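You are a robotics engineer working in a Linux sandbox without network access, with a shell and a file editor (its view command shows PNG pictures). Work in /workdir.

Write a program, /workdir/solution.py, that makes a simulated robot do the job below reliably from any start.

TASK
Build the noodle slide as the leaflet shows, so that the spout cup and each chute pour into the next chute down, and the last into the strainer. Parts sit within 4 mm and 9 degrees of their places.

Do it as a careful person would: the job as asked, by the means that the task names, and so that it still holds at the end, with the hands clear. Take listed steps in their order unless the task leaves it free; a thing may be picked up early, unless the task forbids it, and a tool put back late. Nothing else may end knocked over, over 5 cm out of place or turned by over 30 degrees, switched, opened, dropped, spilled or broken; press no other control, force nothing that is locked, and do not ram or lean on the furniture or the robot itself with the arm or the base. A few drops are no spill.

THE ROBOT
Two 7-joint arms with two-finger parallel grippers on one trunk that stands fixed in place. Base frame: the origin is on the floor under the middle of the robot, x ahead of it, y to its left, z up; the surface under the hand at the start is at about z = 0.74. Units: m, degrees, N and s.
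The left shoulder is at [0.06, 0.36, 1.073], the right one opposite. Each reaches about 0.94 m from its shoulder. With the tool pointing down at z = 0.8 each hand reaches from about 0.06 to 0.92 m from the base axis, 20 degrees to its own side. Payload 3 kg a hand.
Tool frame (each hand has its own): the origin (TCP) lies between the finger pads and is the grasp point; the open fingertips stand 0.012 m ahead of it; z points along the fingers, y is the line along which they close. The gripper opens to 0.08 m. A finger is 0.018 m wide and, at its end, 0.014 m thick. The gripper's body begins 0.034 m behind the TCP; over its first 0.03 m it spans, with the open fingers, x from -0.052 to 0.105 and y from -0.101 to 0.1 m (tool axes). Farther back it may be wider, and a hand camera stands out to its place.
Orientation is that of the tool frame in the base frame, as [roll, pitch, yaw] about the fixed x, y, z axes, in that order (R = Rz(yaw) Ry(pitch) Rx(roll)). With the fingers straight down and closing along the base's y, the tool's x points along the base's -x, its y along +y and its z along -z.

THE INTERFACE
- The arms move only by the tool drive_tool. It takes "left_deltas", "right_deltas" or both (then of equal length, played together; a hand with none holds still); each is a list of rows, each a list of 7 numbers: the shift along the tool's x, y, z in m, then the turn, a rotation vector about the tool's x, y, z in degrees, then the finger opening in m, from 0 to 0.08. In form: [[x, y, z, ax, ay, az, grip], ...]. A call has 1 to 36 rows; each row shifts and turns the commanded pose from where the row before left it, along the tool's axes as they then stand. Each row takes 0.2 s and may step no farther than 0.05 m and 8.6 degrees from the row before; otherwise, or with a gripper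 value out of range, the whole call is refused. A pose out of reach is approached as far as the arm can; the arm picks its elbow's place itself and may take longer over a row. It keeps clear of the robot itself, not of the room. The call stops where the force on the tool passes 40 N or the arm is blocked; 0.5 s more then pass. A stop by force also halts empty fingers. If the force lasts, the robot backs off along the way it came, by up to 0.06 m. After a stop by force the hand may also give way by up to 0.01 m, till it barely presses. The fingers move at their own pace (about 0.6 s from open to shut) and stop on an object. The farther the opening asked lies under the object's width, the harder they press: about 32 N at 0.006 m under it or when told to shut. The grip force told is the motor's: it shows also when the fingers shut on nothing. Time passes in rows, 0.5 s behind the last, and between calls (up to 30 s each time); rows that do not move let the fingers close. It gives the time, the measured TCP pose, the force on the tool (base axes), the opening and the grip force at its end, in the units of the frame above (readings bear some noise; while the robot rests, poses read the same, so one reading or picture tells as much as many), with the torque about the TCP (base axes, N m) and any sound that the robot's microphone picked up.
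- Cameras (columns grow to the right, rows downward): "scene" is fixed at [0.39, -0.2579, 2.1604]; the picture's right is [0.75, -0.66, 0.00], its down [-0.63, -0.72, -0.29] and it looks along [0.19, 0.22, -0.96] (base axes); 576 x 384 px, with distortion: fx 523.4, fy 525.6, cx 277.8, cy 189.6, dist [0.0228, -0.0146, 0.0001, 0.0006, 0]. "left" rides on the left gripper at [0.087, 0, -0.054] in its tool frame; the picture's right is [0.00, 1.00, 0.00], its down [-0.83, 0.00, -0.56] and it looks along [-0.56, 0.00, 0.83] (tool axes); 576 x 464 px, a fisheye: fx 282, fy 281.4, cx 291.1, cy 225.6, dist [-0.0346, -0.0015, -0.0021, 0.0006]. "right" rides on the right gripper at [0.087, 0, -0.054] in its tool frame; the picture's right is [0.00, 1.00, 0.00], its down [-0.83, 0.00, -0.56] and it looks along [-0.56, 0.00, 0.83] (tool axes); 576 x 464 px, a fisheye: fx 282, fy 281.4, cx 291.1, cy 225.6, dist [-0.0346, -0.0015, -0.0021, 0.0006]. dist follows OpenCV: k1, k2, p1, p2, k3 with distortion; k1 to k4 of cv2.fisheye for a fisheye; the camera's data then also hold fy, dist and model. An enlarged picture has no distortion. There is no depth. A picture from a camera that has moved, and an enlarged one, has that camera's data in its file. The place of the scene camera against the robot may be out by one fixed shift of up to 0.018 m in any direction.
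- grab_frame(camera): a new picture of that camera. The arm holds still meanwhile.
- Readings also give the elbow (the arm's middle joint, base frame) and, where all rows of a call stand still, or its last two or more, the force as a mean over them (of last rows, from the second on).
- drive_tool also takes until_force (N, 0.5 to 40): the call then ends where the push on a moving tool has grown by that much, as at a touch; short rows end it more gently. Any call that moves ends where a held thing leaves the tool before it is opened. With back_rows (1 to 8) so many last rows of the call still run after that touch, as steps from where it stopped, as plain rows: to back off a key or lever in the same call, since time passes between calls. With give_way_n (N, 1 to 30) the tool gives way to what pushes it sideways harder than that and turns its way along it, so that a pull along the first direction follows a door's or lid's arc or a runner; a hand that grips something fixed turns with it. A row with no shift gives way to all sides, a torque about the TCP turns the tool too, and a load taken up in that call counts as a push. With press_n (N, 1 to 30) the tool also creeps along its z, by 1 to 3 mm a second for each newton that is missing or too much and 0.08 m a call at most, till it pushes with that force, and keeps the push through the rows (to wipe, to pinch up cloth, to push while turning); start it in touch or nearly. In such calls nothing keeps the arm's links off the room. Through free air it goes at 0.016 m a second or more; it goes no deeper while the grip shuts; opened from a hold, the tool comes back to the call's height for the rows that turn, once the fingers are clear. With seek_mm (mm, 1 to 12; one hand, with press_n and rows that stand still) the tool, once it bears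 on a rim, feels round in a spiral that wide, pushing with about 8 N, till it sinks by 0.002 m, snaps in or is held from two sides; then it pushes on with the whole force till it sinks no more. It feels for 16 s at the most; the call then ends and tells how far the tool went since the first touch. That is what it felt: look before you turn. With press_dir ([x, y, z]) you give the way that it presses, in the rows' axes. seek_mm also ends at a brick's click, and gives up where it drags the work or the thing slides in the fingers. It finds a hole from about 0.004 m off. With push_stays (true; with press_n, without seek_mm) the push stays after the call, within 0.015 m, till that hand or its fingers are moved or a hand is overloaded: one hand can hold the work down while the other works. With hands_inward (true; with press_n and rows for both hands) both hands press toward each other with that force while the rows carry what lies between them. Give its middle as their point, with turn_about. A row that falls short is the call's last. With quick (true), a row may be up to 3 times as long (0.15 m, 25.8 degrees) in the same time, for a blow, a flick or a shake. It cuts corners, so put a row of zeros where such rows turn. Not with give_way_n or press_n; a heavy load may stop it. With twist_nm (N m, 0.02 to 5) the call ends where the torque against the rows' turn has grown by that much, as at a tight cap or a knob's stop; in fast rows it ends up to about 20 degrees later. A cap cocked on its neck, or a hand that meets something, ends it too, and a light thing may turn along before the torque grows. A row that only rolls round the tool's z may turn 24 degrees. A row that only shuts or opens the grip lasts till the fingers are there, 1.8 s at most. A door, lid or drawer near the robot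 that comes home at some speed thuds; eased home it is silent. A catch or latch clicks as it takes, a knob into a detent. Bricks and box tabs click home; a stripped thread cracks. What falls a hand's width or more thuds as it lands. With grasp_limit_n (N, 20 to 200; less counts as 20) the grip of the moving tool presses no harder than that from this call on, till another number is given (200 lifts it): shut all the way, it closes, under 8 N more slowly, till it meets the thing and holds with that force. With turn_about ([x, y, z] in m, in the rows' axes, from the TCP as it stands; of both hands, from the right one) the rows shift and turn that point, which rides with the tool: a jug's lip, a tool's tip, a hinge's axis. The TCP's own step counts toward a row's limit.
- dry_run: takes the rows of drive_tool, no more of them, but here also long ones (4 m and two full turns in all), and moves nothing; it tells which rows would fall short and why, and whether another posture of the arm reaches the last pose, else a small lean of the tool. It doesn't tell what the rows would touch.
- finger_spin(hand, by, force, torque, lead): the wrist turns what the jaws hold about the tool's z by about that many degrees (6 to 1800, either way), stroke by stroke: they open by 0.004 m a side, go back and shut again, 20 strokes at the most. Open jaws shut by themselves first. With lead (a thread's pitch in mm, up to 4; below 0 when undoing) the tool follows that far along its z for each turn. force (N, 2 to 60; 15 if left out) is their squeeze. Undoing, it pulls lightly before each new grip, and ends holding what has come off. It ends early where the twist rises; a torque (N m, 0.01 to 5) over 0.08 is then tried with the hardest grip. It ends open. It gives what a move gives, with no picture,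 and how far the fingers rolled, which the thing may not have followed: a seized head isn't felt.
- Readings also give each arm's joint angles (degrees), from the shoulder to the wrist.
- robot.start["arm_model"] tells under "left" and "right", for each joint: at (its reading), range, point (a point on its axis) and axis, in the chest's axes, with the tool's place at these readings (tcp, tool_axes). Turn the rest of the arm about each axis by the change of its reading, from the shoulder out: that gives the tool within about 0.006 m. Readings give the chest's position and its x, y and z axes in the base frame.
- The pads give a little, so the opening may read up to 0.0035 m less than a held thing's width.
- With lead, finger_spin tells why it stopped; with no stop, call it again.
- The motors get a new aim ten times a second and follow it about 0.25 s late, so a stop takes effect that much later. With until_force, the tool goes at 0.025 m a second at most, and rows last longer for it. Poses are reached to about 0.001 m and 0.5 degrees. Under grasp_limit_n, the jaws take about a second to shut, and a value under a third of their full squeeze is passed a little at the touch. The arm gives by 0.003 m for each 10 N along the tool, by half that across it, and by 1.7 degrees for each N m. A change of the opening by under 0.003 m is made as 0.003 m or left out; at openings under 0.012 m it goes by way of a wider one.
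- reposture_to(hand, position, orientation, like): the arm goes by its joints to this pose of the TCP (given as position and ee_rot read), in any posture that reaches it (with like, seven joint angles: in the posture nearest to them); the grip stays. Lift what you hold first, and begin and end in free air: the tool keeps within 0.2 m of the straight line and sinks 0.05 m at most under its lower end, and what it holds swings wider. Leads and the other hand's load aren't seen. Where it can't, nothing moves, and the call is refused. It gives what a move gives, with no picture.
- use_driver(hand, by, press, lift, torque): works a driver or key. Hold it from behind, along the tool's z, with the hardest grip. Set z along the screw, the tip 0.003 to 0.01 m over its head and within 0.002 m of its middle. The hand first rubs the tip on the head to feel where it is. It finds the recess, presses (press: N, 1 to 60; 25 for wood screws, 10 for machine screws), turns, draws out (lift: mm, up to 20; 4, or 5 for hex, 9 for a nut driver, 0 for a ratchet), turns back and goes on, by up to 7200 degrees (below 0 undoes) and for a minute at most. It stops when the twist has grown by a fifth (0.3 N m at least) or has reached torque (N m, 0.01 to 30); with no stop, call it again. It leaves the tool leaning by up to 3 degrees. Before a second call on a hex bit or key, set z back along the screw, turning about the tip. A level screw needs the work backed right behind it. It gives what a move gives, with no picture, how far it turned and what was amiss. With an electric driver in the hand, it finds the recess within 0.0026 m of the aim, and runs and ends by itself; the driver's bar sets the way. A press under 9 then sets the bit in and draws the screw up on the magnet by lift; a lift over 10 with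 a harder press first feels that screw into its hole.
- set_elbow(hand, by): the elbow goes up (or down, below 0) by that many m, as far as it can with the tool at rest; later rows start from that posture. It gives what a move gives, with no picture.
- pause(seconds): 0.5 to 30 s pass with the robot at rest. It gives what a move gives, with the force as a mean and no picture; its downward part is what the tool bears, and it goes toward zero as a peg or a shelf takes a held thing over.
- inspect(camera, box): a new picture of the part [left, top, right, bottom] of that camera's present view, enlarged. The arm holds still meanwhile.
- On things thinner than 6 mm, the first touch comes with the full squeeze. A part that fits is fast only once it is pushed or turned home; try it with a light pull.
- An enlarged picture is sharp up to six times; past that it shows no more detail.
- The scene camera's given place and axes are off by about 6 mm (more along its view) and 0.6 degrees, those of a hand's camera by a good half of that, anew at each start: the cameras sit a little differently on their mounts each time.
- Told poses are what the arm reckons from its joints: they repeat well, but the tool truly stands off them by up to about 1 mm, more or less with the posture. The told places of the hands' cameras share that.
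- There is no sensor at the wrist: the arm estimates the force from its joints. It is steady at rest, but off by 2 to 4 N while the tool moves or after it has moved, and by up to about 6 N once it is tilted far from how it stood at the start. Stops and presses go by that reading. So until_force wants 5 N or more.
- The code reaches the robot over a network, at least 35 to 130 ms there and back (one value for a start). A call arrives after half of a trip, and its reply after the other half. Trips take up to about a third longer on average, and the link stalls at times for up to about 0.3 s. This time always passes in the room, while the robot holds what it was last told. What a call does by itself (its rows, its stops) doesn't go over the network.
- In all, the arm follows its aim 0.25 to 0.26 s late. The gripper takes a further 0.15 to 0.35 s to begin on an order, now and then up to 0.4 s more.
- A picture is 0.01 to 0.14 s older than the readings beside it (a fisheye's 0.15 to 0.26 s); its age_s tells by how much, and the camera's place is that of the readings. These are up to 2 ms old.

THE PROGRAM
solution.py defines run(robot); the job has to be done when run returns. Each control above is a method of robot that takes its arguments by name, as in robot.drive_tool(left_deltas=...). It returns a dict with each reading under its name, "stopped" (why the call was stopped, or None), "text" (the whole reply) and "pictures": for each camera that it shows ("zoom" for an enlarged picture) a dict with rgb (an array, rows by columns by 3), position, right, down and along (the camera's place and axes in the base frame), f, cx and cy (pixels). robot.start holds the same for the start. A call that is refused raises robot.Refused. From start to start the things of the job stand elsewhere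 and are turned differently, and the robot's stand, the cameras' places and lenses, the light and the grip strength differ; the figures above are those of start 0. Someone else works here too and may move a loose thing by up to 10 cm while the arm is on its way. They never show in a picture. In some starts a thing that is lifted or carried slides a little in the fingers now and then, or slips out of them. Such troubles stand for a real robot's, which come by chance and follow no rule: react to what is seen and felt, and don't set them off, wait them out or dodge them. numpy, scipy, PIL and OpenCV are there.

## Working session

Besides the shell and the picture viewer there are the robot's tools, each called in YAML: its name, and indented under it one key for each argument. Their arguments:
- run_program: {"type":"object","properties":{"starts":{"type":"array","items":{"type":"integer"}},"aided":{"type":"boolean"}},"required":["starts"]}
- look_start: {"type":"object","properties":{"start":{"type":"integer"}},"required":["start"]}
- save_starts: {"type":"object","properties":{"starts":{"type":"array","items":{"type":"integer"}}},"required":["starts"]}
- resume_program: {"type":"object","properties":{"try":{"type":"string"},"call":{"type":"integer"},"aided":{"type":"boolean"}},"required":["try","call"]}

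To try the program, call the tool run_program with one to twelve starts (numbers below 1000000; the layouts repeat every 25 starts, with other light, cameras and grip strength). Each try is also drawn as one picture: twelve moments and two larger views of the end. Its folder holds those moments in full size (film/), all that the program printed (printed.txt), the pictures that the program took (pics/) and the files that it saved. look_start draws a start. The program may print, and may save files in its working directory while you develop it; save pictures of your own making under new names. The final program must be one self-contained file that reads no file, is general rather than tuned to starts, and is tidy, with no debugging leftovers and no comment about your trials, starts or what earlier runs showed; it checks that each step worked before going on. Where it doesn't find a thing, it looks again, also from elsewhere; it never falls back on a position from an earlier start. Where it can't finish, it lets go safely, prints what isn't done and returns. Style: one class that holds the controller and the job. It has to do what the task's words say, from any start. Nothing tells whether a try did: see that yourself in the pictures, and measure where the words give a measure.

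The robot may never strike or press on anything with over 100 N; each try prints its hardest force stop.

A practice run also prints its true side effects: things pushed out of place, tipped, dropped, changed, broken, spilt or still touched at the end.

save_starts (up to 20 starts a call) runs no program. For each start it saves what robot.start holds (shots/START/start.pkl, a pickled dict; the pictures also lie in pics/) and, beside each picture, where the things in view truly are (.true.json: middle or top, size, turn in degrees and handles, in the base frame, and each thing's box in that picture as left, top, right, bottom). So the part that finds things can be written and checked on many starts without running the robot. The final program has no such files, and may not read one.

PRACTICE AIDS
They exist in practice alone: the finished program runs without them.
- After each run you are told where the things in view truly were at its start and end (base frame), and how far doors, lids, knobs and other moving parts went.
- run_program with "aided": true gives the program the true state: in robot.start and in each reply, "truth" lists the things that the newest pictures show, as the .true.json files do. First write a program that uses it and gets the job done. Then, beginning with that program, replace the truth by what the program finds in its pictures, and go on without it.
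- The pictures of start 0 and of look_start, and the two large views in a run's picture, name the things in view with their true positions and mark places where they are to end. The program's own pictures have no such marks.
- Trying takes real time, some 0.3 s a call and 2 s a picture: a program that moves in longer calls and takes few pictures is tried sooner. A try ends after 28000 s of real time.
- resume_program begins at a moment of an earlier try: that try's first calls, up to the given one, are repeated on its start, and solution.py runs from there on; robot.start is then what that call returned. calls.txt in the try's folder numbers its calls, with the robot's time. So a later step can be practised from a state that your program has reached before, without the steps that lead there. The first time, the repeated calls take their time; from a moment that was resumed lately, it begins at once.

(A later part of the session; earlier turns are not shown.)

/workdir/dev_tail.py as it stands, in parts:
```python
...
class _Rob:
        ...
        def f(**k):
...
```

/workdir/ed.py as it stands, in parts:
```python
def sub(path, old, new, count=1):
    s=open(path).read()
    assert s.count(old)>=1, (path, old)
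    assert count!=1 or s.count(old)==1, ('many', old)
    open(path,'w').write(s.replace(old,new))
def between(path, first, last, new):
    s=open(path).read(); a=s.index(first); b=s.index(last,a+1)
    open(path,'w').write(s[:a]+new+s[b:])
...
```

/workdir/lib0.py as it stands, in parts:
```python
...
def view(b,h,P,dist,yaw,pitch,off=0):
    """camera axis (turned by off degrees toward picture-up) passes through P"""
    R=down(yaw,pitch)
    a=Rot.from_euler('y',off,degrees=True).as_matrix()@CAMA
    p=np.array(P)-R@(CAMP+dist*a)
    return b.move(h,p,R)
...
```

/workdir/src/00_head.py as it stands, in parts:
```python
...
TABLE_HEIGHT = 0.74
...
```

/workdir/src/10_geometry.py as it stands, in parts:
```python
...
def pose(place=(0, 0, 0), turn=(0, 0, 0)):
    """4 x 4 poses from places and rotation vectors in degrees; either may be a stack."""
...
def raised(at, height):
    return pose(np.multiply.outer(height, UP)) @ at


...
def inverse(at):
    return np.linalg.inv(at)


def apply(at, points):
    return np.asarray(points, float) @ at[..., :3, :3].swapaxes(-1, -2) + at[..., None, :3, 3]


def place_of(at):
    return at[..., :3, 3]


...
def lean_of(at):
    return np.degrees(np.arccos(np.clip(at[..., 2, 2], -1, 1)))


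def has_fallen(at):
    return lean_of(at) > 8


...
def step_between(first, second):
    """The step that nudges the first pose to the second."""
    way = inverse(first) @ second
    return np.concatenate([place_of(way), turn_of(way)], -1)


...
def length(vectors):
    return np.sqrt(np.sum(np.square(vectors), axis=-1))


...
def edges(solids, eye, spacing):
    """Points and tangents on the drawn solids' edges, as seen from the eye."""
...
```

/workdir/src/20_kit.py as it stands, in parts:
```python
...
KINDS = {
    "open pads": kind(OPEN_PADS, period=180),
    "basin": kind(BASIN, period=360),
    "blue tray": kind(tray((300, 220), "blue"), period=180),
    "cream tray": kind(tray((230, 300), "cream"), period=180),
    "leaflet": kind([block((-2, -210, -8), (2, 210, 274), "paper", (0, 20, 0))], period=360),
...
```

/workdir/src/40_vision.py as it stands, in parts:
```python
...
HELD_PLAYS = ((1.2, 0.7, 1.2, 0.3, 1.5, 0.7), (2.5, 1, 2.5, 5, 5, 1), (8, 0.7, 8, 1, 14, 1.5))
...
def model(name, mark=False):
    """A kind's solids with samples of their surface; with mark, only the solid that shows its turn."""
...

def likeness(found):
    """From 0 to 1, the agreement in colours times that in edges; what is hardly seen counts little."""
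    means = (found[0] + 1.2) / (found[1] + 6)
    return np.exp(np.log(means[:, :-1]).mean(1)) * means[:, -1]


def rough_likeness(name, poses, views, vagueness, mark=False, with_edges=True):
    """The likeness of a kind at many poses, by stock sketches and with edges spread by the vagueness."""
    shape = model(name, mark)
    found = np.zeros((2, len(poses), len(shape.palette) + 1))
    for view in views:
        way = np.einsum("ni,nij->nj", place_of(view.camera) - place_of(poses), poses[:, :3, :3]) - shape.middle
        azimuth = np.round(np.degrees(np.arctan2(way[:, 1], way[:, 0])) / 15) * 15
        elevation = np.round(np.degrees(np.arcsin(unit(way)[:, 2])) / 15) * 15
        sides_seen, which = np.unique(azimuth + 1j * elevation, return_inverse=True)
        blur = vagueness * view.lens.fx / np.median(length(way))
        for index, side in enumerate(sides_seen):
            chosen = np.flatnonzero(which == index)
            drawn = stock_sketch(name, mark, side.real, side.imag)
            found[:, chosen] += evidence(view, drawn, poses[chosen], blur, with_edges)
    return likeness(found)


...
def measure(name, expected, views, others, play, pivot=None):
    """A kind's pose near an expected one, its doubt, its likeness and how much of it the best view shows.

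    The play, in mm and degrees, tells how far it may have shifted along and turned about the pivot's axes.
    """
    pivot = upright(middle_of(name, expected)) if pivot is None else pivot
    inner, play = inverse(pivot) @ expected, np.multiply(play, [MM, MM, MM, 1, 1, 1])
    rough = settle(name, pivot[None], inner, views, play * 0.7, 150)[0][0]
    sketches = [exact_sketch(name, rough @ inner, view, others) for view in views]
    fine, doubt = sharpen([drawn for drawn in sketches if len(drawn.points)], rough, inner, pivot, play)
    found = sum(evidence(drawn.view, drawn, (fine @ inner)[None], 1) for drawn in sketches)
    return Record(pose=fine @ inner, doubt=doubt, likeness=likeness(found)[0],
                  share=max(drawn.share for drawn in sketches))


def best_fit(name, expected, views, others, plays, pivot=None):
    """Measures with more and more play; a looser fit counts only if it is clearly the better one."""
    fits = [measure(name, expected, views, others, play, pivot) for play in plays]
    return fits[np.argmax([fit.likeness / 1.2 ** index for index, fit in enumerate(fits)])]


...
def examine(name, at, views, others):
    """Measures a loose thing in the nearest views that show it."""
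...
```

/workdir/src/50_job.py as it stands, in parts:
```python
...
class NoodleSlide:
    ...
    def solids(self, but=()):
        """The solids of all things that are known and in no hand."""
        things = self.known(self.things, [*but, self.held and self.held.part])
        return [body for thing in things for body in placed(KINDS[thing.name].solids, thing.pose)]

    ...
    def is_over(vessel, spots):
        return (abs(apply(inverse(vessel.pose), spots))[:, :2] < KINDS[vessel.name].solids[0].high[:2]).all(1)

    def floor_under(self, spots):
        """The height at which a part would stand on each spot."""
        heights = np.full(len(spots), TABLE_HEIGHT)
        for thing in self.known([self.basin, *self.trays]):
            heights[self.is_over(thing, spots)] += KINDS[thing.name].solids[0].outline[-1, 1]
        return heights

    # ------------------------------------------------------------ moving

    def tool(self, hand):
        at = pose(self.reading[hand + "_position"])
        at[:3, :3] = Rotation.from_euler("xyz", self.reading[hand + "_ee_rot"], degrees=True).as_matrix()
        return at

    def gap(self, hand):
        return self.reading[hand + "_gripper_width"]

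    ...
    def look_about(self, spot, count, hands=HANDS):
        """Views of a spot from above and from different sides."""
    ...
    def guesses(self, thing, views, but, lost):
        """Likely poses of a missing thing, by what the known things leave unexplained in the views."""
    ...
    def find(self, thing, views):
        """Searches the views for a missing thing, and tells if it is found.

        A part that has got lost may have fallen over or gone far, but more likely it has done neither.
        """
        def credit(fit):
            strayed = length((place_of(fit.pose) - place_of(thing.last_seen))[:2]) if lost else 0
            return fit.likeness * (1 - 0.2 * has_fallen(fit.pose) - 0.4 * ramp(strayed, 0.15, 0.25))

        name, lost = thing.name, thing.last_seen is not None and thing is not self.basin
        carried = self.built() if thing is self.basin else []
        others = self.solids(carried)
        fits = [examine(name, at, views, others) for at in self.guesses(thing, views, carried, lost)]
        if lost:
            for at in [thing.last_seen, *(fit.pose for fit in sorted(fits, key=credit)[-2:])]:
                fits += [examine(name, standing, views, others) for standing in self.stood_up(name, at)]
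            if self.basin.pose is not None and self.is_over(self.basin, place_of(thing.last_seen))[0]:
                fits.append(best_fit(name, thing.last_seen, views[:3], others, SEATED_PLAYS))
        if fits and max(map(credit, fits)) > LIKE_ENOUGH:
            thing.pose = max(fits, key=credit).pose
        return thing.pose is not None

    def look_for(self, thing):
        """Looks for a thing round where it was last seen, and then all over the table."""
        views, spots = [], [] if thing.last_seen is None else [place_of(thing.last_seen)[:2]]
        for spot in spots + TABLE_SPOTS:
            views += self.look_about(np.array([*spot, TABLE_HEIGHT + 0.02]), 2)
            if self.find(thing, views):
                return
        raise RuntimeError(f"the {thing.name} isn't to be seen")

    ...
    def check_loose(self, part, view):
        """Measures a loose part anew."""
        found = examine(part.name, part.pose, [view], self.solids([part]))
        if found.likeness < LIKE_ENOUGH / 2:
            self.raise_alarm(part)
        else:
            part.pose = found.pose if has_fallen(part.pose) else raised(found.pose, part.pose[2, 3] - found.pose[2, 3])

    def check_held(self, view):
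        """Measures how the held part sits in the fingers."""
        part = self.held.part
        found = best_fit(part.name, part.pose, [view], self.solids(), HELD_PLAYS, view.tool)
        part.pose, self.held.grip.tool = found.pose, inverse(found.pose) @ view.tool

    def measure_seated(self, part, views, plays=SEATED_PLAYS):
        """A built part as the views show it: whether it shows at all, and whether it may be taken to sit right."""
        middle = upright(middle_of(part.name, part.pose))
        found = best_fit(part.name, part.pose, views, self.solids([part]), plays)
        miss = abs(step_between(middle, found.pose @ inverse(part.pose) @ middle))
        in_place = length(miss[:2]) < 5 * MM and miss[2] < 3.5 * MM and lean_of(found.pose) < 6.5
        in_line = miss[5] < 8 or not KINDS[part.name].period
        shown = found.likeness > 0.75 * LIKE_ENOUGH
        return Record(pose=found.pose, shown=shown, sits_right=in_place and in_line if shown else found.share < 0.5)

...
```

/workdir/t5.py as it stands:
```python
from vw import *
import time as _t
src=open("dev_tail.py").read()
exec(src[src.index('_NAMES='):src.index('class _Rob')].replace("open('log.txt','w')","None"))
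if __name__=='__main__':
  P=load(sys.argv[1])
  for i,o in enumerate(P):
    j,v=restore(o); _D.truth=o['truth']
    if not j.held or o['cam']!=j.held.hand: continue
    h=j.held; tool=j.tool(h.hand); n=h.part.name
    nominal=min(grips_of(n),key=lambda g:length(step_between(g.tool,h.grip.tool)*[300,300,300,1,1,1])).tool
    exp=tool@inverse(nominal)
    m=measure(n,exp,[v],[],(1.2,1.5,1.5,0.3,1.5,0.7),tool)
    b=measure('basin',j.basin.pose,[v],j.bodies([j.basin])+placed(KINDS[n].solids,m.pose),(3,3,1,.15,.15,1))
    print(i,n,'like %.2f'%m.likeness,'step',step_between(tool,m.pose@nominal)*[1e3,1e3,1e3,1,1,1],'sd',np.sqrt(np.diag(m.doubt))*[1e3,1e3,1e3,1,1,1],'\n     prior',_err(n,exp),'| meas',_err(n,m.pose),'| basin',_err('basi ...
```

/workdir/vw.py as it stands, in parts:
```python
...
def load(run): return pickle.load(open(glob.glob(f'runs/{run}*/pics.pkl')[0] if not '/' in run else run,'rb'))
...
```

```bash
cd /workdir && cat > t39.py <<'EOF'
from t5 import *
H=pickle.load(open('H0.pkl','rb'))+pickle.load(open('H1.pkl','rb'))
def err(h,at):
    n=h['name']; mid=apply(at,model(n).middle)[0]
    t=h['truth']; 
    c=np.array(t['centre'])
    e=(mid-c)*1000
    if n=='spout cup': pass
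    return e,abs(lean_of(at)-t['tilt'])
def cost(h,at):
    e,l=err(h,at); return max(length(e-BIAS[h['name']]),l/2)
BIAS={n:np.median([err(h,h['prior'])[0]*[0,0,1] for h in H if h['name']==n],0) for n in {h['name'] for h in H}}
if __name__=='__main__':
  print(BIAS)
  for h in H:
    L=np.array([f['like'] for f in h['fits']]); k=np.argmax(L/1.2**np.arange(3))
    cs=[cost(h,f['pose']) for f in h['fits']]
    if k>0 or cs[k]>2.5 or L.max()<0.2:
        st=[step_between(h['tool'],f['pose']@inverse(h['prior'])@h['tool'])*[1e3,1e3,1e3,1,1,1] for f in h['fits']]
        print(h['f'],h['i'],h['name'][:9],'k',k,'L',L.round(2),'E',np.array([(f['e'][0,-1]+1.2)/(f['e'][1,-1]+6) for f in h['fits']]).round(2),'prior %.1f'%cost(h,h['prior']),'c',np.round(cs,1),'st',st[k][[0,2,3,4]].round(0),'BAD' if cs[k]>min(cs)+1.5 else '')
EOF
python3 t39.py | cut -c1-190
```

```text
{'pump': array([0.  , 0.  , 0.58]), 'short pillar': array([0.  , 0.  , 1.09]), 'spout cup': array([0.  , 0.  , 0.33]), 'dish': array([ 0.  ,  0.  , -0.29]), 'strainer': array([ 0.  ,  0.  , 
024_start105 35 short pil k 0 L [0.38 0.39 0.4 ] E [0.65 0.65 0.66] prior 2.8 c [2.6 2.5 1.6] st [ 0.  1.  0. -1.] 
024_start105 48 chute k 1 L [0.22 0.29 0.24] E [0.52 0.68 0.57] prior 2.0 c [1.4 0.8 1.3] st [-0. -2.  2. -1.] 
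024_start110 36 chute k 1 L [0.24 0.31 0.3 ] E [0.6  0.76 0.73] prior 0.7 c [0.9 1.2 2.8] st [ 1. -1.  0.  0.] 
024_start110 42 chute k 0 L [0.26 0.31 0.32] E [0.64 0.74 0.79] prior 2.5 c [2.8 0.9 1.3] st [-0. -0.  0. -0.] BAD
024_start110 47 tallest p k 0 L [0.57 0.3  0.22] E [0.69 0.38 0.27] prior 2.8 c [ 4.5 35.6 39.7] st [-0. -0. -0. -2.] 
024_start110 48 tallest p k 2 L [0.33 0.36 0.66] E [0.38 0.43 0.77] prior 35.0 c [34.  42.4  2.8] st [-2.  0.  1. 22.] 
024_start110 49 tallest p k 0 L [0.59 0.27 0.2 ] E [0.72 0.36 0.22] prior 2.8 c [ 3.8 35.8 38.6] st [-0. -0.  0. -1.] 
024_start116 31 short pil k 0 L [0.39 0.32 0.35] E [0.64 0.48 0.54] prior 3.4 c [3.7 7.2 8.1] st [-0. -0.  0.  1.] 
024_start123 13 pump k 1 L [0.07 0.09 0.09] E [0.47 0.45 0.32] prior 1.2 c [1.3 1.6 8.2] st [-0.  1.  0.  1.] 
025_start105 42 tall pill k 0 L [0.39 0.38 0.49] E [0.57 0.58 0.55] prior 9.1 c [4.5 4.7 4.6] st [1. 1. 0. 4.] 
025_start105 47 chute k 1 L [0.2  0.31 0.33] E [0.45 0.73 0.75] prior 1.5 c [2.1 1.2 1.4] st [-0. -2.  0.  3.] 
026_start105 13 pump k 0 L [0.11 0.09 0.11] E [0.66 0.67 0.67] prior 0.3 c [0.8 0.8 0.8] st [-0. -0.  0.  2.] 
026_start105 48 chute k 1 L [0.23 0.29 0.31] E [0.53 0.68 0.72] prior 1.1 c [0.7 0.5 0.6] st [ 1. -1. -0. -0.] 
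027_start105 13 pump k 0 L [0.12 0.12 0.11] E [0.69 0.7  0.69] prior 0.5 c [0.7 0.7 0.6] st [-0. -0. -0.  2.] 
027_start105 28 chute k 1 L [0.15 0.21 0.24] E [0.47 0.64 0.73] prior 1.2 c [0.5 0.5 0.8] st [ 1. -1.  1.  0.] 
027_start105 34 short pil k 0 L [0.53 0.51 0.44] E [0.7  0.69 0.55] prior 3.5 c [3.2 3.1 4.2] st [ 1.  1.  0. -1.] 
027_start22 28 strainer k 1 L [0.37 0.45 0.48] E [0.42 0.49 0.53] prior 1.3 c [1.4 1.4 1.4] st [ 0. -0.  2.  0.] 
027_start22 36 dish k 0 L [0.54 0.56 0.6 ] E [0.58 0.61 0.67] prior 2.6 c [3.  2.7 2.1] st [-0. -1. -0. -1.] 
027_start22 51 tall pill k 1 L [0.26 0.32 0.27] E [0.58 0.66 0.53] prior 4.5 c [5.  3.9 9.7] st [ 1.  1.  0. -1.] 
029_start111 15 pump k 0 L [0.08 0.09 0.09] E [0.53 0.61 0.66] prior 1.7 c [1.6 1.  0.5] st [-0.  0. -0.  1.] 
029_start118 16 strainer k 1 L [0.43 0.53 0.42] E [0.47 0.59 0.47] prior 2.3 c [2.3 1.5 1.8] st [ 1. -1. -0. -0.] 
029_start118 46 spout cup k 0 L [0.1  0.11 0.09] E [0.75 0.79 0.3 ] prior 0.4 c [ 0.5  0.6 14.7] st [ 0. -0. -0.  0.] 
029_start135 19 pump k 2 L [0.04 0.05 0.08] E [0.51 0.52 0.52] prior 1.0 c [1.1 0.9 1. ] st [-1. -0. -0.  1.] 
029_start135 21 pump k 0 L [0.06 0.06 0.04] E [0.58 0.59 0.21] prior 1.6 c [ 1.6  1.6 20.8] st [-0. -0.  0. -0.] 
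029_start135 42 chute k 1 L [0.21 0.27 0.29] E [0.53 0.66 0.69] prior 1.3 c [0.9 0.9 0.8] st [ 0. -1. -0. -0.] 
029_start135 48 chute k 1 L [0.23 0.28 0.29] E [0.6  0.72 0.75] prior 1.8 c [0.6 0.4 0.2] st [ 0. -2.  1.  0.] 
029_start135 54 chute k 1 L [0.21 0.27 0.28] E [0.5  0.64 0.65] prior 1.9 c [1.4 3.  2.9] st [-2. -3.  1.  0.] BAD
029_start135 59 tallest p k 0 L [0.54 0.28 0.18] E [0.7  0.38 0.2 ] prior 1.8 c [ 3.2 37.6 40.5] st [-0. -0.  0. -1.] 
031_start131 28 chute k 1 L [0.24 0.29 0.31] E [0.66 0.79 0.83] prior 1.1 c [0.8 0.7 0.6] st [ 0. -1.  0.  0.] 
031_start131 34 chute k 1 L [0.25 0.3  0.31] E [0.62 0.76 0.77] prior 0.5 c [0.3 1.  1.1] st [ 0. -1.  0.  0.] 
037_start210 34 pump k 2 L [0.05 0.05 0.1 ] E [0.53 0.54 0.53] prior 1.2 c [1.5 1.5 1.7] st [0. 1. 0. 1.] 
037_start210 36 pump k 0 L [0.04 0.03 0.03] E [0.55 0.44 0.25] prior 0.4 c [ 0.4  1.5 11.5] st [ 0. -0. -0. -0.] 
038_start227 39 pump k 1 L [0.09 0.12 0.09] E [0.65 0.66 0.65] prior 1.2 c [1.3 1.  1.2] st [-1. -0.  0.  2.] 
042_start206 13 pump k 0 L [0.08 0.09 0.06] E [0.68 0.73 0.39] prior 1.4 c [0.8 0.7 8.7] st [-0. -1. -0. -0.] 
042_start206 37 tall pill k 0 L [0.33 0.37 0.4 ] E [0.49 0.55 0.56] prior 1.0 c [3.1 5.9 8.4] st [-1. -0. -0. -2.] 
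042_start206 41 tall pill k 0 L [0.36 0.32 0.35] E [0.53 0.48 0.54] prior 1.9 c [3.5 5.5 6.7] st [ 0.  0.  0. -2.] 
042_start206 45 tall pill k 0 L [0.42 0.45 0.42] E [0.58 0.65 0.6 ] prior 4.0 c [5.4 1.1 4. ] st [ 0.  0. -0. -1.] BAD
042_start206 49 tall pill k 0 L [0.5  0.54 0.55] E [0.63 0.7  0.7 ] prior 4.8 c [4.4 0.9 1.3] st [ 0.  0.  0. -0.] BAD
042_start217 13 pump k 0 L [0.12 0.13 0.1 ] E [0.64 0.66 0.37] prior 1.0 c [1.4 1.6 8.4] st [-0. -1.  0.  1.] 
042_start235 15 pump k 2 L [0.07 0.06 0.12] E [0.59 0.63 0.51] prior 0.6 c [ 0.7  0.4 11.4] st [ 2.  7. -0. 24.] BAD
042_start246 58 spout cup k 0 L [0.14 0.13 0.11] E [0.78 0.79 0.58] prior 1.2 c [1.1 0.9 1.4] st [-0.  0. -0. -0.] 
024_start11 37 tall pill k 0 L [0.48 0.4  0.32] E [0.61 0.51 0.44] prior 3.2 c [2.8 3.5 2.9] st [ 1.  1.  0. -1.] 
024_start113 13 pump k 0 L [0.39 0.46 0.53] E [0.58 0.67 0.8 ] prior 2.4 c [2.7 1.9 1.7] st [ 0.  0. -0.  1.] 
024_start113 28 chute k 1 L [0.2  0.25 0.2 ] E [0.5  0.65 0.52] prior 0.6 c [0.9 1.  7.1] st [ 1. -0. -0. -1.] 
024_start113 36 chute k 0 L [0.18 0.19 0.25] E [0.51 0.53 0.72] prior 4.4 c [4.9 1.3 0.6] st [ 1.  0. -0.  0.] BAD
024_start113 40 chute k 1 L [0.16 0.21 0.21] E [0.45 0.57 0.58] prior 5.4 c [5.3 3.  3.1] st [-3. -0.  2. -2.] 
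024_start119 13 pump k 0 L [0.12 0.12 0.11] E [0.49 0.48 0.33] prior 0.3 c [0.6 0.5 8.2] st [-0. -0.  0.  2.] 
024_start119 41 chute k 1 L [0.23 0.32 0.35] E [0.57 0.77 0.83] prior 2.0 c [1.4 1.4 1.3] st [ 0. -1.  0. -0.] 
024_start22 39 chute k 1 L [0.14 0.19 0.14] E [0.37 0.5  0.36] prior 13.8 c [13.9  7.1 11.7] st [-1. -3. 21.  4.] 
024_start22 40 chute k 0 L [0.13 0.13 0.13] E [0.38 0.39 0.4 ] prior 13.3 c [12.9  8.6 12.4] st [-1. -1. -0.  1.] BAD
024_start22 41 chute k 0 L [0.12 0.12 0.15] E [0.35 0.34 0.41] prior 13.2 c [13.   8.9 11.4] st [-0. -0. -0.  0.] BAD
024_start22 43 chute k 0 L [0.12 0.13 0.13] E [0.36 0.4  0.44] prior 13.5 c [13.2  8.5 12.3] st [-1. -0. -0.  1.] BAD
024_start22 44 chute k 1 L [0.13 0.18 0.16] E [0.34 0.49 0.44] prior 8.3 c [8.3 6.6 4.6] st [-2. -1. 17.  3.] BAD
024_start22 47 chute k 0 L [0.12 0.1  0.16] E [0.33 0.3  0.44] prior 11.8 c [11.4 10.2 11. ] st [ 0.  0. -0.  1.] 
024_start22 48 chute k 0 L [0.1  0.12 0.13] E [0.38 0.39 0.44] prior 7.7 c [7.5 6.6 5.4] st [-0. -0. -0.  1.] BAD
024_start22 53 chute k 0 L [0.13 0.14 0.17] E [0.35 0.39 0.46] prior 13.7 c [14.2  8.4 13.8] st [-0. -0. -0. -2.] BAD
024_start22 54 chute k 0 L [0.15 0.12 0.17] E [0.39 0.3  0.43] prior 7.1 c [8.4 4.2 5.2] st [ 1.  1. -0. -1.] BAD
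024_start22 55 chute k 0 L [0.17 0.18 0.22] E [0.4  0.44 0.53] prior 6.6 c [5.8 6.6 6.5] st [-1.  0. -0. -1.] 
024_start22 56 chute k 0 L [0.15 0.17 0.19] E [0.41 0.49 0.48] prior 6.4 c [6.4 6.8 5.7] st [-0.  0. -0. -2.] 
024_start22 67 chute k 1 L [0.13 0.16 0.19] E [0.35 0.43 0.48] prior 11.8 c [12.8 10.7 12.2] st [ -5.  -3. -12.  -1.] 
024_start22 68 chute k 1 L [0.13 0.16 0.19] E [0.33 0.42 0.47] prior 7.4 c [7.  7.5 5. ] st [ -2.  -2. -15.  -1.] BAD
024_start22 69 chute k 0 L [0.14 0.14 0.18] E [0.39 0.41 0.51] prior 11.8 c [12.9 10.5 11.4] st [-0.  0. -0. -2.] BAD
024_start22 70 chute k 0 L [0.14 0.12 0.2 ] E [0.35 0.29 0.48] prior 7.2 c [7.  6.4 6.1] st [-0. -0.  0.  0.] 
024_start22 75 chute k 2 L [0.12 0.12 0.19] E [0.31 0.33 0.49] prior 11.8 c [12.1 12.  12.4] st [-7.  2.  0. -1.] 
024_start22 76 chute k 0 L [0.13 0.13 0.17] E [0.36 0.39 0.51] prior 6.4 c [6.1 2.5 6.2] st [-1. -0. -0.  0.] BAD
024_start22 77 chute k 0 L [0.15 0.15 0.17] E [0.39 0.38 0.45] prior 13.9 c [13.9  9.9 13.8] st [-0.  0. -0. -2.] BAD
024_start22 78 chute k 0 L [0.12 0.11 0.17] E [0.37 0.36 0.51] prior 5.6 c [5.4 4.9 6.2] st [-0. -0.  0. -2.] 
024_start22 80 chute k 0 L [0.12 0.13 0.15] E [0.44 0.46 0.49] prior 3.8 c [4.7 4.8 4.5] st [ 1.  1. -0. -1.] 
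024_start22 85 chute k 0 L [0.16 0.17 0.18] E [0.42 0.44 0.48] prior 11.7 c [12.  10.5 11.9] st [ 1.  1. -0. -1.] 
024_start22 93 chute k 1 L [0.13 0.18 0.19] E [0.34 0.49 0.49] prior 4.8 c [4.5 5.9 5.8] st [ -2.  -2. -11.  -1.] 
024_start22 94 chute k 0 L [0.15 0.16 0.18] E [0.44 0.46 0.52] prior 13.8 c [14.1  9.1 14. ] st [ 1.  1. -0. -1.] BAD
024_start22 95 chute k 0 L [0.19 0.21 0.22] E [0.47 0.54 0.57] prior 5.2 c [5.7 6.1 6.2] st [ 2.  1. -0. -1.] 
024_start22 96 chute k 0 L [0.18 0.19 0.18] E [0.47 0.47 0.46] prior 11.9 c [12.4 11.3 11.5] st [ 1.  1. -0. -1.] 
024_start22 97 chute k 0 L [0.19 0.19 0.19] E [0.48 0.49 0.47] prior 4.8 c [5.3 4.8 6.6] st [ 1.  1. -0.  1.] 
024_start22 98 chute k 0 L [0.16 0.15 0.21] E [0.43 0.39 0.56] prior 13.8 c [13.1 13.1 13.3] st [ 1.  1. -0.  1.] 
024_start22 100 chute k 0 L [0.17 0.14 0.17] E [0.47 0.39 0.47] prior 13.8 c [13.4  9.4 13.3] st [ 1.  1. -0. -1.] BAD
025_start110 15 pump k 0 L [0.19 0.14 0.08] E [0.59 0.44 0.33] prior 1.5 c [1.4 2.7 8. ] st [-0. -0.  0. -0.] 
025_start110 36 chute k 1 L [0.24 0.3  0.32] E [0.59 0.73 0.77] prior 0.6 c [0.6 1.1 1.3] st [-0. -2. -1.  0.] 
025_start22 22 dish k 0 L [0.58 0.57 0.58] E [0.63 0.63 0.65] prior 2.0 c [2.5 2.3 2.1] st [-0. -1.  0. -1.] 
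025_start22 42 tallest p k 0 L [0.42 0.45 0.44] E [0.65 0.62 0.62] prior 2.7 c [2.7 1.8 3.7] st [0. 0. 0. 0.] 
025_start22 46 tallest p k 0 L [0.42 0.45 0.47] E [0.68 0.66 0.68] prior 3.0 c [3.1 1.9 2. ] st [-0. -0. -0.  1.] 
025_start22 67 tallest p k 0 L [0.39 0.4  0.33] E [0.62 0.6  0.4 ] prior 4.2 c [ 4.3  3.2 13.6] st [-1. -0.  0.  0.] 
025_start22 71 tallest p k 0 L [0.4  0.44 0.52] E [0.6  0.63 0.69] prior 4.0 c [3.  2.3 0.7] st [1. 1. 0. 0.] BAD
025_start22 83 tallest p k 0 L [0.38 0.41 0.29] E [0.61 0.63 0.42] prior 3.6 c [ 3.2  2.5 18.6] st [ 0.  0.  0. -0.] 
026_start22 13 pump k 0 L [0.17 0.18 0.19] E [0.66 0.67 0.67] prior 1.9 c [2.1 2.  1.9] st [-0. -1.  0.  2.] 
027_start7 13 pump k 0 L [0.16 0.17 0.16] E [0.62 0.65 0.33] prior 0.7 c [0.6 0.8 7.6] st [ 0. -0. -0. -0.] 
029_start110 14 spout cup k 0 L [0.28 0.28 0.28] E [0.67 0.67 0.67] prior 2.8 c [3.2 3.2 3.2] st [-0. -1.  0. -1.] 
029_start110 18 pump k 0 L [0.17 0.14 0.16] E [0.58 0.52 0.59] prior 0.7 c [0.9 1.  1.4] st [ 0.  0. -0. -0.] 
029_start110 33 chute k 1 L [0.23 0.29 0.24] E [0.55 0.69 0.58] prior 0.6 c [0.9 1.2 2.2] st [ 0. -1. -0.  0.] 
029_start110 36 short pil k 0 L [0.39 0.41 0.34] E [0.67 0.62 0.54] prior 6.2 c [6.1 4.6 4.8] st [0. 0. 0. 1.] BAD
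029_start110 39 chute k 1 L [0.26 0.32 0.34] E [0.62 0.77 0.8 ] prior 0.3 c [0.8 1.2 1.5] st [ 0. -1.  0.  0.] 
029_start110 50 tallest p k 0 L [0.53 0.25 0.23] E [0.68 0.38 0.27] prior 1.8 c [ 2.9 26.3 40.5] st [-0. -0. -0. -1.] 
029_start117 13 pump k 0 L [0.16 0.14 0.17] E [0.55 0.59 0.42] prior 2.6 c [2.6 2.  8.6] st [-0.  0.  0.  1.] 
029_start117 16 strainer k 1 L [0.38 0.57 0.35] E [0.49 0.68 0.43] prior 3.3 c [3.1 2.  4.3] st [ 1.  2. -5.  0.] 
029_start117 20 strainer k 1 L [0.4  0.54 0.43] E [0.48 0.62 0.5 ] prior 3.1 c [3.  2.  1.2] st [ 0.  1. -4. -2.] 
029_start117 24 strainer k 1 L [0.4  0.57 0.41] E [0.5  0.66 0.47] prior 2.9 c [2.8 1.8 1.3] st [ 0.  1. -4. -2.] 
029_start117 28 strainer k 1 L [0.45 0.56 0.51] E [0.5  0.64 0.57] prior 2.6 c [2.6 1.5 1.6] st [-0.  1. -4. -1.] 
029_start117 30 strainer k 1 L [0.33 0.54 0.37] E [0.4  0.65 0.43] prior 3.1 c [2.8 1.4 2. ] st [-0.  1.  5.  0.] 
029_start117 34 strainer k 1 L [0.36 0.56 0.42] E [0.46 0.66 0.51] prior 3.5 c [3.3 2.2 3.1] st [-0.  1.  5. -1.] 
029_start117 38 strainer k 0 L [0.38 0.41 0.36] E [0.47 0.52 0.43] prior 2.9 c [2.8 2.  3.3] st [-0. -0.  0. -1.] 
029_start117 42 strainer k 1 L [0.37 0.53 0.42] E [0.45 0.63 0.49] prior 2.8 c [2.6 1.8 1.8] st [-0.  1.  5. -2.] 
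029_start117 53 shortest  k 0 L [0.34 0.37 0.42] E [0.58 0.63 0.67] prior 4.9 c [3.5 3.2 1.9] st [ 1.  2. -0. -1.] BAD
029_start117 62 chute k 1 L [0.25 0.33 0.34] E [0.61 0.79 0.83] prior 1.4 c [2.  2.1 2.3] st [ 0. -1.  0. -0.] 
029_start117 71 tallest p k 0 L [0.44 0.45 0.26] E [0.63 0.62 0.37] prior 3.6 c [3.4 2.6 7.1] st [-0. -0.  1.  0.] 
029_start121 13 pump k 0 L [0.16 0.17 0.14] E [0.61 0.64 0.38] prior 0.4 c [0.4 0.5 9.1] st [ 0. -0. -0. -0.] 
029_start121 49 spout cup k 0 L [0.11 0.09 0.1 ] E [0.83 0.66 0.44] prior 1.4 c [1.4 1.3 6.7] st [ 0.  0.  0. -0.] 
029_start22 13 pump k 0 L [0.16 0.17 0.15] E [0.68 0.7  0.37] prior 1.1 c [1.2 1.1 7.8] st [ 0. -0. -0. -0.] 
029_start22 22 dish k 0 L [0.6  0.63 0.64] E [0.65 0.67 0.69] prior 2.7 c [2.8 2.6 2.4] st [-0. -0. -0.  0.] 
029_start22 43 tall pill k 0 L [0.41 0.46 0.36] E [0.67 0.69 0.47] prior 7.4 c [7.4 6.3 9.5] st [ 0.  0.  0. -0.] 
029_start22 46 chute k 0 L [0.16 0.12 0.13] E [0.37 0.31 0.3 ] prior 0.9 c [0.7 5.1 0.8] st [-0.  0. -0. -1.] 
029_start22 49 tallest p k 0 L [0.45 0.4  0.44] E [0.72 0.59 0.63] prior 2.7 c [2.6 5.7 5.9] st [0. 0. 0. 0.] 
029_start22 55 lid k 0 L [0.38 0.4  0.44] E [0.5  0.53 0.6 ] prior 2.6 c [2.8 2.4 1.9] st [-0. -0.  0. -1.] 
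031_start117 34 chute k 1 L [0.27 0.33 0.34] E [0.65 0.8  0.82] prior 0.9 c [1.2 1.7 1.8] st [ 0. -1.  0. -0.] 
031_start143 17 pump k 0 L [0.11 0.11 0.11] E [0.51 0.46 0.4 ] prior 1.5 c [1.  1.8 7.8] st [-0. -1. -0. -0.] 
031_start143 44 chute k 1 L [0.22 0.27 0.29] E [0.6  0.72 0.77] prior 1.3 c [0.6 0.6 0.7] st [ 0. -1. -2. -0.] 
038_start128 43 chute k 0 L [0.21 0.23 0.25] E [0.5  0.57 0.62] prior 11.3 c [9.6 8.5 8.6] st [-1. -1.  0. -4.] 
038_start128 45 chute k 1 L [0.05 0.13 0.14] E [0.15 0.41 0.43] prior 11.2 c [12.3 16.9 14.3] st [ -1.  -3.  -8. -14.] BAD
038_start128 46 chute k 0 L [0.15 0.17 0.19] E [0.42 0.47 0.51] prior 16.8 c [17.  16.7  7.9] st [-0. -0.  0.  0.] BAD
038_start128 48 chute k 1 L [0.05 0.08 0.08] E [0.15 0.23 0.23] prior 28.4 c [29.5 33.  30.8] st [-4. -7.  1. -6.] BAD
038_start128 52 chute k 0 L [0.08 0.06 0.07] E [0.27 0.21 0.23] prior 32.3 c [32.4 31.  29.6] st [-0. -0.  0. -0.] BAD
038_start128 54 chute k 1 L [0.04 0.08 0.07] E [0.14 0.24 0.2 ] prior 36.5 c [37.9 39.1 36.5] st [-3. -5. -2. -4.] BAD
038_start128 58 chute k 2 L [0.04 0.06 0.07] E [0.13 0.18 0.21] prior 37.5 c [37.9 38.8 24.6] st [13. -6.  0.  2.] 
038_start128 59 chute k 0 L [0.05 0.05 0.08] E [0.2  0.21 0.25] prior 24.8 c [26.  26.6 19.4] st [-1. -2.  0. -3.] BAD
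038_start128 63 chute k 2 L [0.06 0.07 0.11] E [0.16 0.2  0.22] prior 25.1 c [23.6 25.5 17.3] st [ 8.  1. -0. -1.] 
038_start128 64 chute k 1 L [0.07 0.16 0.13] E [0.18 0.36 0.39] prior 17.2 c [17.6 20.7  6.7] st [-2. -4.  9.  4.] BAD
038_start128 65 chute k 2 L [0.06 0.08 0.17] E [0.22 0.19 0.46] prior 21.4 c [21.3 22.4 11.1] st [ 10.   3.  -2. -23.] 
038_start128 66 chute k 1 L [0.11 0.17 0.15] E [0.31 0.45 0.39] prior 10.6 c [9.2 7.5 7.2] st [ 5.  2. -4.  2.] 
038_start128 68 chute k 2 L [0.04 0.08 0.21] E [0.13 0.27 0.65] prior 17.9 c [18.7 23.8  7.5] st [ 23.  -3.  -0. -16.] 
038_start128 69 chute k 0 L [0.26 0.17 0.15] E [0.7  0.44 0.4 ] prior 6.8 c [ 5.9  4.4 10.8] st [ 0. -0. -0. -2.] 
038_start128 71 chute k 2 L [0.05 0.13 0.21] E [0.17 0.41 0.64] prior 7.9 c [ 8.9 15.3  7.9] st [ 12.  -1.   1. -16.] 
038_start128 72 chute k 0 L [0.24 0.24 0.24] E [0.65 0.66 0.66] prior 7.9 c [7.9 7.7 7.7] st [ 0. -0. -0. -0.] 
038_start128 74 chute k 1 L [0.05 0.12 0.13] E [0.16 0.37 0.41] prior 10.2 c [11.2 14.5 13.8] st [ -0.  -0.  -2. -13.] BAD
038_start128 75 chute k 0 L [0.16 0.17 0.19] E [0.44 0.49 0.5 ] prior 14.3 c [14.1 14.5  5.7] st [ 1.  1. -0. -1.] BAD
038_start128 77 chute k 1 L [0.04 0.1  0.11] E [0.14 0.34 0.38] prior 20.4 c [21.6 24.1 16.2] st [ -0.  -1.  -1. -12.] BAD
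038_start128 78 chute k 0 L [0.1  0.12 0.14] E [0.29 0.34 0.38] prior 24.2 c [24.1 23.5 19.8] st [ 0.  0. -0. -0.] BAD
038_start128 81 chute k 1 L [0.05 0.11 0.08] E [0.16 0.35 0.28] prior 23.6 c [26.  26.7 22. ] st [  0.  -1.  -2. -11.] BAD
038_start128 82 chute k 2 L [0.09 0.11 0.14] E [0.29 0.32 0.4 ] prior 25.4 c [25.7 24.2 19.7] st [ 7.  1.  1. -5.] 
038_start128 83 chute k 0 L [0.14 0.12 0.18] E [0.4  0.33 0.45] prior 18.6 c [18.3 17.1  6.9] st [0. 0. 0. 0.] BAD
042_start203 37 tall pill k 0 L [0.59 0.53 0.47] E [0.77 0.74 0.63] prior 3.2 c [2.7 3.5 2.6] st [ 1.  1.  0. -1.] 
042_start212 13 pump k 0 L [0.17 0.19 0.11] E [0.58 0.59 0.33] prior 1.2 c [1.4 1.3 8.8] st [ 0. -0.  0.  1.] 
042_start212 40 chute k 1 L [0.23 0.3  0.33] E [0.56 0.73 0.78] prior 1.0 c [0.5 0.7 0.9] st [ 1. -1. -0. -0.] 
042_start218 13 pump k 0 L [0.16 0.15 0.07] E [0.57 0.57 0.3 ] prior 0.9 c [0.9 1.2 9.2] st [-0.  0.  0.  2.] 
042_start218 46 tallest p k 2 L [0.29 0.19 0.47] E [0.6  0.33 0.59] prior 1.4 c [ 1.4 10.2  9.8] st [ -1. -12.   1.   2.] BAD
042_start218 47 tallest p k 0 L [0.41 0.43 0.43] E [0.58 0.52 0.52] prior 9.3 c [ 9.  10.4 14.2] st [ 1.  1.  0. -0.] 
042_start218 51 tallest p k 0 L [0.36 0.43 0.31] E [0.71 0.71 0.42] prior 9.5 c [ 8.6  8.5 16.9] st [ 2.  1. -0. -0.] 
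042_start218 55 tallest p k 0 L [0.22 0.24 0.22] E [0.63 0.64 0.49] prior 8.4 c [ 8.3  8.1 16.1] st [-0. -0. -0.  0.] 
042_start218 59 tallest p k 0 L [0.2  0.2  0.14] E [0.64 0.65 0.33] prior 8.7 c [ 8.7  8.4 14.3] st [-0.  0. -0. -0.] 
042_start218 63 tallest p k 0 L [0.23 0.23 0.12] E [0.64 0.65 0.27] prior 8.6 c [ 8.5  8.3 13.8] st [-0.  0. -0. -0.] 
042_start218 67 tallest p k 0 L [0.25 0.25 0.13] E [0.66 0.66 0.26] prior 8.1 c [ 8.1  7.8 12. ] st [-0.  0. -0.  0.] 
042_start218 71 tallest p k 0 L [0.22 0.23 0.15] E [0.64 0.64 0.34] prior 7.6 c [ 7.5  7.2 13.7] st [-0.  0. -0. -0.] 
042_start218 75 tallest p k 0 L [0.22 0.23 0.15] E [0.64 0.64 0.33] prior 8.1 c [ 8.1  7.8 13.5] st [-0. -0. -0.  0.] 
042_start218 79 tallest p k 0 L [0.22 0.23 0.16] E [0.63 0.63 0.32] prior 8.4 c [ 8.3  8.1 13.9] st [-0.  0.  0. -0.] 
042_start218 83 tallest p k 1 L [0.19 0.23 0.16] E [0.61 0.64 0.33] prior 7.7 c [ 8.4  7.5 14.1] st [ 0.  0. -0. -0.] 
042_start218 87 tallest p k 0 L [0.23 0.22 0.15] E [0.66 0.66 0.32] prior 7.7 c [ 7.8  7.5 14.1] st [-0. -0.  0.  0.] 
042_start218 91 tallest p k 0 L [0.23 0.23 0.12] E [0.65 0.65 0.3 ] prior 7.9 c [ 7.8  7.6 16.9] st [ 0.  0. -0. -0.] 
042_start218 95 tallest p k 0 L [0.23 0.24 0.15] E [0.67 0.68 0.32] prior 7.2 c [ 7.2  7.  14.9] st [-0. -0. -0.  0.] 
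042_start218 99 tallest p k 0 L [0.23 0.22 0.15] E [0.67 0.66 0.35] prior 8.0 c [ 7.9  7.7 14.8] st [ 0.  0. -0. -0.] 
042_start218 103 tallest p k 0 L [0.25 0.25 0.16] E [0.66 0.66 0.34] prior 7.6 c [ 7.5  7.4 14.9] st [-0. -0. -0. -0.] 
042_start218 107 tallest p k 0 L [0.21 0.21 0.13] E [0.67 0.67 0.34] prior 7.4 c [ 7.3  7.1 14.5] st [-0.  0. -0. -0.] 
042_start218 111 tallest p k 0 L [0.22 0.26 0.13] E [0.63 0.67 0.32] prior 7.5 c [ 7.9  7.3 13.5] st [-1. -1. -0.  0.] 
042_start218 115 tallest p k 0 L [0.22 0.24 0.17] E [0.65 0.67 0.36] prior 8.5 c [ 8.6  7.9 14.5] st [-0. -0.  0.  0.] 
042_start218 116 tallest p k 0 L [0.2  0.19 0.12] E [0.66 0.68 0.34] prior 7.9 c [ 7.5  7.3 13.3] st [ 1.  1. -0. -0.] 
042_start218 117 tallest p k 0 L [0.19 0.19 0.12] E [0.66 0.67 0.36] prior 7.9 c [ 8.4  8.6 14.4] st [-1. -1. -0.  0.] 
042_start236 41 tall pill k 0 L [0.38 0.38 0.22] E [0.55 0.52 0.27] prior 3.8 c [ 3.5  3.2 10.5] st [ 1.  1.  0. -1.] 
```

```bash
cd /workdir && cat > t40.py <<'EOF'
from t39 import *
rows=[]
for h in H:
    if h['f'] in('024_start22','038_start128') and h['name']=='chute' and h['i']>38: continue
    if h['f']=='042_start218' and h['i']>46: continue
    L=np.array([f['like'] for f in h['fits']]); E=np.array([(f['e'][0,-1]+1.2)/(f['e'][1,-1]+6) for f in h['fits']])
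    rows.append((h,L,E,np.array([cost(h,f['pose']) for f in h['fits']])))
k3=np.arange(3)
rules={'L1.2':lambda L,E:np.argmax(L/1.2**k3)}
for b in (1.05,1.1,1.15,1.2): rules['E%s'%b]=lambda L,E,b=b:np.argmax(E/b**k3)
for b in (1.1,1.2): rules['min%s'%b]=lambda L,E,b=b:np.argmax(np.minimum(L/L[0],E/E[0])/b**k3)
rules['0']=lambda L,E:0; rules['1']=lambda L,E:1
for n,r in rules.items():
    c=np.array([cs[r(L,E)] for h,L,E,cs in rows]); best=np.array([cs.min() for *_,cs in rows])
    print(n,len(c),'mean %.2f'%c.mean(),'>3:',(c>3).sum(),'>5:',(c>5).sum(),'bad',[(rows[i][0]['f'][4:],rows[i][0]['i'],round(c[i])) for i in np.flatnonzero(c>best+3)][:8])
EOF
python3 t40.py | cut -c1-260
```

```text
L1.2 560 mean 1.31 >3: 23 >5: 5 bad [('start206', 45, 5), ('start206', 49, 4), ('start235', 15, 11), ('start113', 36, 5), ('start218', 46, 10)]
E1.05 560 mean 1.22 >3: 19 >5: 3 bad []
E1.1 560 mean 1.24 >3: 18 >5: 3 bad []
E1.15 560 mean 1.26 >3: 20 >5: 3 bad [('start206', 45, 5), ('start206', 49, 4)]
E1.2 560 mean 1.27 >3: 21 >5: 3 bad [('start206', 45, 5), ('start206', 49, 4), ('start113', 36, 5)]
min1.1 560 mean 1.26 >3: 20 >5: 4 bad [('start206', 45, 5), ('start206', 49, 4)]
min1.2 560 mean 1.27 >3: 21 >5: 3 bad [('start206', 45, 5), ('start206', 49, 4), ('start113', 36, 5)]
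0 560 mean 1.34 >3: 26 >5: 5 bad [('start110', 48, 34), ('start206', 45, 5), ('start206', 49, 4), ('start113', 36, 5)]
1 560 mean 1.79 >3: 45 >5: 21 bad [('start110', 45, 13), ('start110', 47, 36), ('start110', 48, 42), ('start110', 49, 36), ('start110', 52, 6), ('start116', 31, 7), ('start111', 47, 4), ('start118', 37, 6)]
```

```bash
cd /workdir && grep -n "tallest\|tray" runs/042_start217/log.txt | head -24 | cut -c1-200; python3 - <<'EOF'
from t5 import *
P=load('042_start217')
for x in P[7]['truth']+P[3]['truth']:
    if 'tallest' in x['name'] or 'tray' in x['name']: print(x['name'],x['centre'],x['yaw'],x['foot_top_z'],x.get('size'))
EOF
```

```text
14:  19   34.0    68      fit3 blue tray like 0.44 share 1.00 step [-0.4 -0.1  0.5 -0.   0.1  0.1] err [0.5 0.8 2.3] yaw -0.1 lean 0.1/0
15:  19   34.0    68      fit3 blue tray like 0.43 share 1.00 step [ 0.4 -0.   0.9  0.  -0.1 -0.1] err [0.4 0.9 2.4] yaw -0.1 lean 0.1/0
16:  19   34.0    68      fit3 blue tray like 0.43 share 1.00 step [ 0.1 -0.7  1.1 -0.   0.2  0.1] err [0.5 0.3 2. ] yaw -0.0 lean 0.2/0
17:  19   34.0    68   find ('blue tray', ([0.693, -0.273, 0.742], 'err [0.5 0.8 2.3] yaw -0.1 lean 0.1/0')) cpu 1.3
18:  19   34.0    73      fit3 cream tray like 0.52 share 1.00 step [-1.5 -0.3  1.5  0.1 -0.  -0.1] err [ 1.6 -0.5  0.6] yaw -0.2 lean 0.1/0
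19:  19   34.0    74      fit3 cream tray like 0.47 share 1.00 step [-0.2 -0.2 -0.6  0.1  0.1 -0. ] err [ 3.6  0.8 -1.8] yaw -0.2 lean 0.1/0
20:  19   34.0    74      fit3 cream tray like 0.51 share 1.00 step [-0.5 -0.4  1.2 -0.   0.1  0.2] err [ 2.9 -0.7 -0.2] yaw -0.2 lean 0.1/0
21:  19   34.0    74   find ('cream tray', ([0.658, 0.368, 0.741], 'err [ 1.6 -0.5  0.6] yaw -0.2 lean 0.1/0')) cpu 1.6
26:  19   34.0    81      fit3 tallest pillar like 0.51 share 1.00 step [ 0.5  0.4  0.1  0.  -0.  -0. ] err [ 1.8  3.4 -0.3] yaw -1.3 lean 0.0/0
27:  19   34.0    82      fit3 tallest pillar like 0.51 share 0.90 step [ 0.  -0.4 -0.2 -0.  -0.  -0. ] err [ 5.2 13.3 -5.5] yaw 18.7 lean 0.0/0
28:  19   34.0    82      fit3 tallest pillar like 0.24 share 0.92 step [-0.7 -0.1 -0.2  0.   0.  -0. ] err [16.4 46.5 -4. ] yaw 10.2 lean 0.0/0
29:  19   34.0    82   find ('tallest pillar', ([0.582, 0.499, 0.738], 'err [ 4.9 12.  -5.5] yaw -2.3 lean 0.0/0')) cpu 0.8
269: 166  319.5   533  plan tallest pillar left final=True effort 0.0 tilt 0 open 30/12 along 0 cpu 0.1
271: 168  323.7   538     fit1 tallest pillar like 0.36 share 0.92 step [ -3.4 -11.6   0.3   0.    0.    1.4] err [ 0.6  0.6 -5.2] yaw -0.9 lean 0.0/0
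272: 168  323.7   538     exam tallest pillar like 0.44 share 0.92 step [ -3.8 -16.4   0.5   0.   -0.  -12.5] err [-0.1 -4.1 -5. ] yaw -14.8 lean 0.0/0
274: 168  323.7   538  plan tallest pillar left final=True effort 0.1 tilt 0 open 30/12 along 0 cpu 0.1
276: 170  327.4   542     fit1 tallest pillar like 0.43 share 0.92 step [ 0.   3.3  0.  -0.  -0.   0.1] err [ 0.9 -1.  -5.5] yaw -14.7 lean 0.0/0
277: 170  327.4   542     exam tallest pillar like 0.52 share 0.93 step [ 3.4  3.5  0.2 -0.  -0.  11.4] err [ 4.2 -1.7 -5.3] yaw -3.4 lean 0.1/0
279: 170  327.4   542  plan tallest pillar left final=True effort 0.2 tilt -20 open 30/12 along 0 cpu 0.1
281: 172  331.8   548     fit1 tallest pillar like 0.39 share 0.89 step [-3.7 -1.3  0.4  0.  -0.   0.3] err [ 0.3 -2.7 -5.2] yaw -3.1 lean 0.1/0
282: 172  331.8   548     exam tallest pillar like 0.40 share 0.89 step [-3.9 -1.7  0.4  0.  -0.   1.9] err [ 0.1 -3.1 -5.1] yaw -1.5 lean 0.1/0
285: 175  338.0   553  plan tallest pillar left final=True effort 0.3 tilt -10 open 30/12 along 0 cpu 0.1
287: 177  344.3   561     fit1 tallest pillar like 0.36 share 0.91 step [ 0.6  0.3  0.  -0.   0.   0. ] err [ 0.7 -2.8 -5.5] yaw -1.4 lean 0.1/0
288: 177  344.3   561     exam tallest pillar like 0.39 share 0.92 step [ 0.8  5.4  0.3 -0.   0.1 -2.5] err [ 1.3  2.3 -5.2] yaw -4.0 lean 0.0/0
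tallest pillar [0.577, 0.487, 0.836] -2.0 [0.744, 0.929] [0.026, 0.026, 0.185]
blue tray [0.693, -0.274, 0.747] -91.0 [0.74, 0.754] [0.22, 0.3, 0.014]
cream tray [0.656, 0.368, 0.747] -2.0 [0.74, 0.754] [0.23, 0.3, 0.014]
tallest pillar [0.577, 0.487, 0.836] -2.0 [0.744, 0.929] [0.026, 0.026, 0.185]
cream tray [0.656, 0.368, 0.747] -2.0 [0.74, 0.754] [0.23, 0.3, 0.014]
blue tray [0.693, -0.274, 0.747] -91.0 [0.74, 0.754] [0.22, 0.3, 0.014]
```

```bash
cd /workdir && cat > e8.py <<'EOF'
from ed import *
sub(V,'''    """A kind's pose near an expected one, its doubt, its likeness and how much of it the best view shows.
''','''    """A kind's pose near an expected one, its doubt, its likeness in all and in edges, and how much of it shows.
''')
sub(V,'''    return Record(pose=fine @ inner, doubt=doubt, likeness=likeness(found)[0],
''','''    return Record(pose=fine @ inner, doubt=doubt, likeness=likeness(found)[0], in_edges=agreements(found)[0, -1],
''')
between(V,'def likeness(found):','def rough_likeness','''def agreements(found):
    """From 0 to 1 for each colour and for the edges; what is hardly seen counts little."""
    return (found[0] + 1.2) / (found[1] + 6)


def likeness(found):
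    """The agreement in colours times that in edges."""
    means = agreements(found)
    return np.exp(np.log(means[:, :-1]).mean(1)) * means[:, -1]


''')
sub(V,'def best_fit(name, expected, views, others, plays, pivot=None):','def best_fit(name, expected, views, others, plays):')
sub(V,'fits = [measure(name, expected, views, others, play, pivot) for play in plays]','fits = [measure(name, expected, views, others, play) for play in plays]')
between(J,'    def check_held(self, view):','    def measure_seated','''    def check_held(self, view):
        """Measures how the held part sits in the fingers. It lies in their shade, so only its edges decide."""
        part = self.held.part
        fits = [measure(part.name, part.pose, [view], self.solids(), play, view.tool) for play in HELD_PLAYS]
        part.pose = fits[np.argmax([fit.in_edges / 1.1 ** index for index, fit in enumerate(fits)])].pose
        self.held.grip.tool = inverse(part.pose) @ view.tool

''')
sub(J,'''    # ------------------------------------------------------------ moving
''','''    def grounded(self, thing, at):
        """The pose of a part that stands loose outside the basin, at the height of the floor; any other as it is."""
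        spot = place_of(at)[None]
        if not KINDS[thing.name].holds or has_fallen(at) or self.is_over(self.basin, spot)[0]:
            return at
        return raised(at, self.floor_under(spot)[0] - at[2, 3])

    # ------------------------------------------------------------ moving
''')
sub(J,'''        fits = [examine(name, at, views, others) for at in self.guesses(thing, views, carried, lost)]
''','''        guesses = self.guesses(thing, views, carried, lost)
        fits = [examine(name, self.grounded(thing, at), views, others) for at in guesses]
''')
sub(J,'''            if self.basin.pose is not None and self.is_over(self.basin, place_of(thing.last_seen))[0]:''','''            if self.is_over(self.basin, place_of(thing.last_seen))[0]:''')
sub(J,'''            thing.pose = max(fits, key=credit).pose
''','''            thing.pose = self.grounded(thing, max(fits, key=credit).pose)
''')
sub(J,'''            part.pose = found.pose if has_fallen(part.pose) else raised(found.pose, part.pose[2, 3] - found.pose[2, 3])
''','''            part.pose = self.grounded(part, found.pose)
''')
sub(J,'''self.look_about(np.array([*spot, TABLE_HEIGHT + 0.02]), 2)''','''self.look_about(np.array([*spot, TABLE_HEIGHT + max(model(thing.name).middle[2], 0.02)]), 2)''')
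EOF
grep -n "is_over" src/50_job.py; cat ed.py
```

```text
86:    def is_over(vessel, spots):
93:            heights[self.is_over(thing, spots)] += KINDS[thing.name].solids[0].outline[-1, 1]
263:            if self.basin.pose is not None and self.is_over(self.basin, place_of(thing.last_seen))[0]:
577:        astray = [part for part in loose if self.is_over(self.basin, place_of(part.pose))[0]][:1]
def sub(path, old, new, count=1):
    s=open(path).read()
    assert s.count(old)>=1, (path, old)
    assert count!=1 or s.count(old)==1, ('many', old)
    open(path,'w').write(s.replace(old,new))
def between(path, first, last, new):
    s=open(path).read(); a=s.index(first); b=s.index(last,a+1)
    open(path,'w').write(s[:a]+new+s[b:])
J='src/50_job.py'; K='src/20_kit.py'; A='src/30_arm.py'; V='src/40_vision.py'; G='src/10_geometry.py'; H='src/00_head.py'
```

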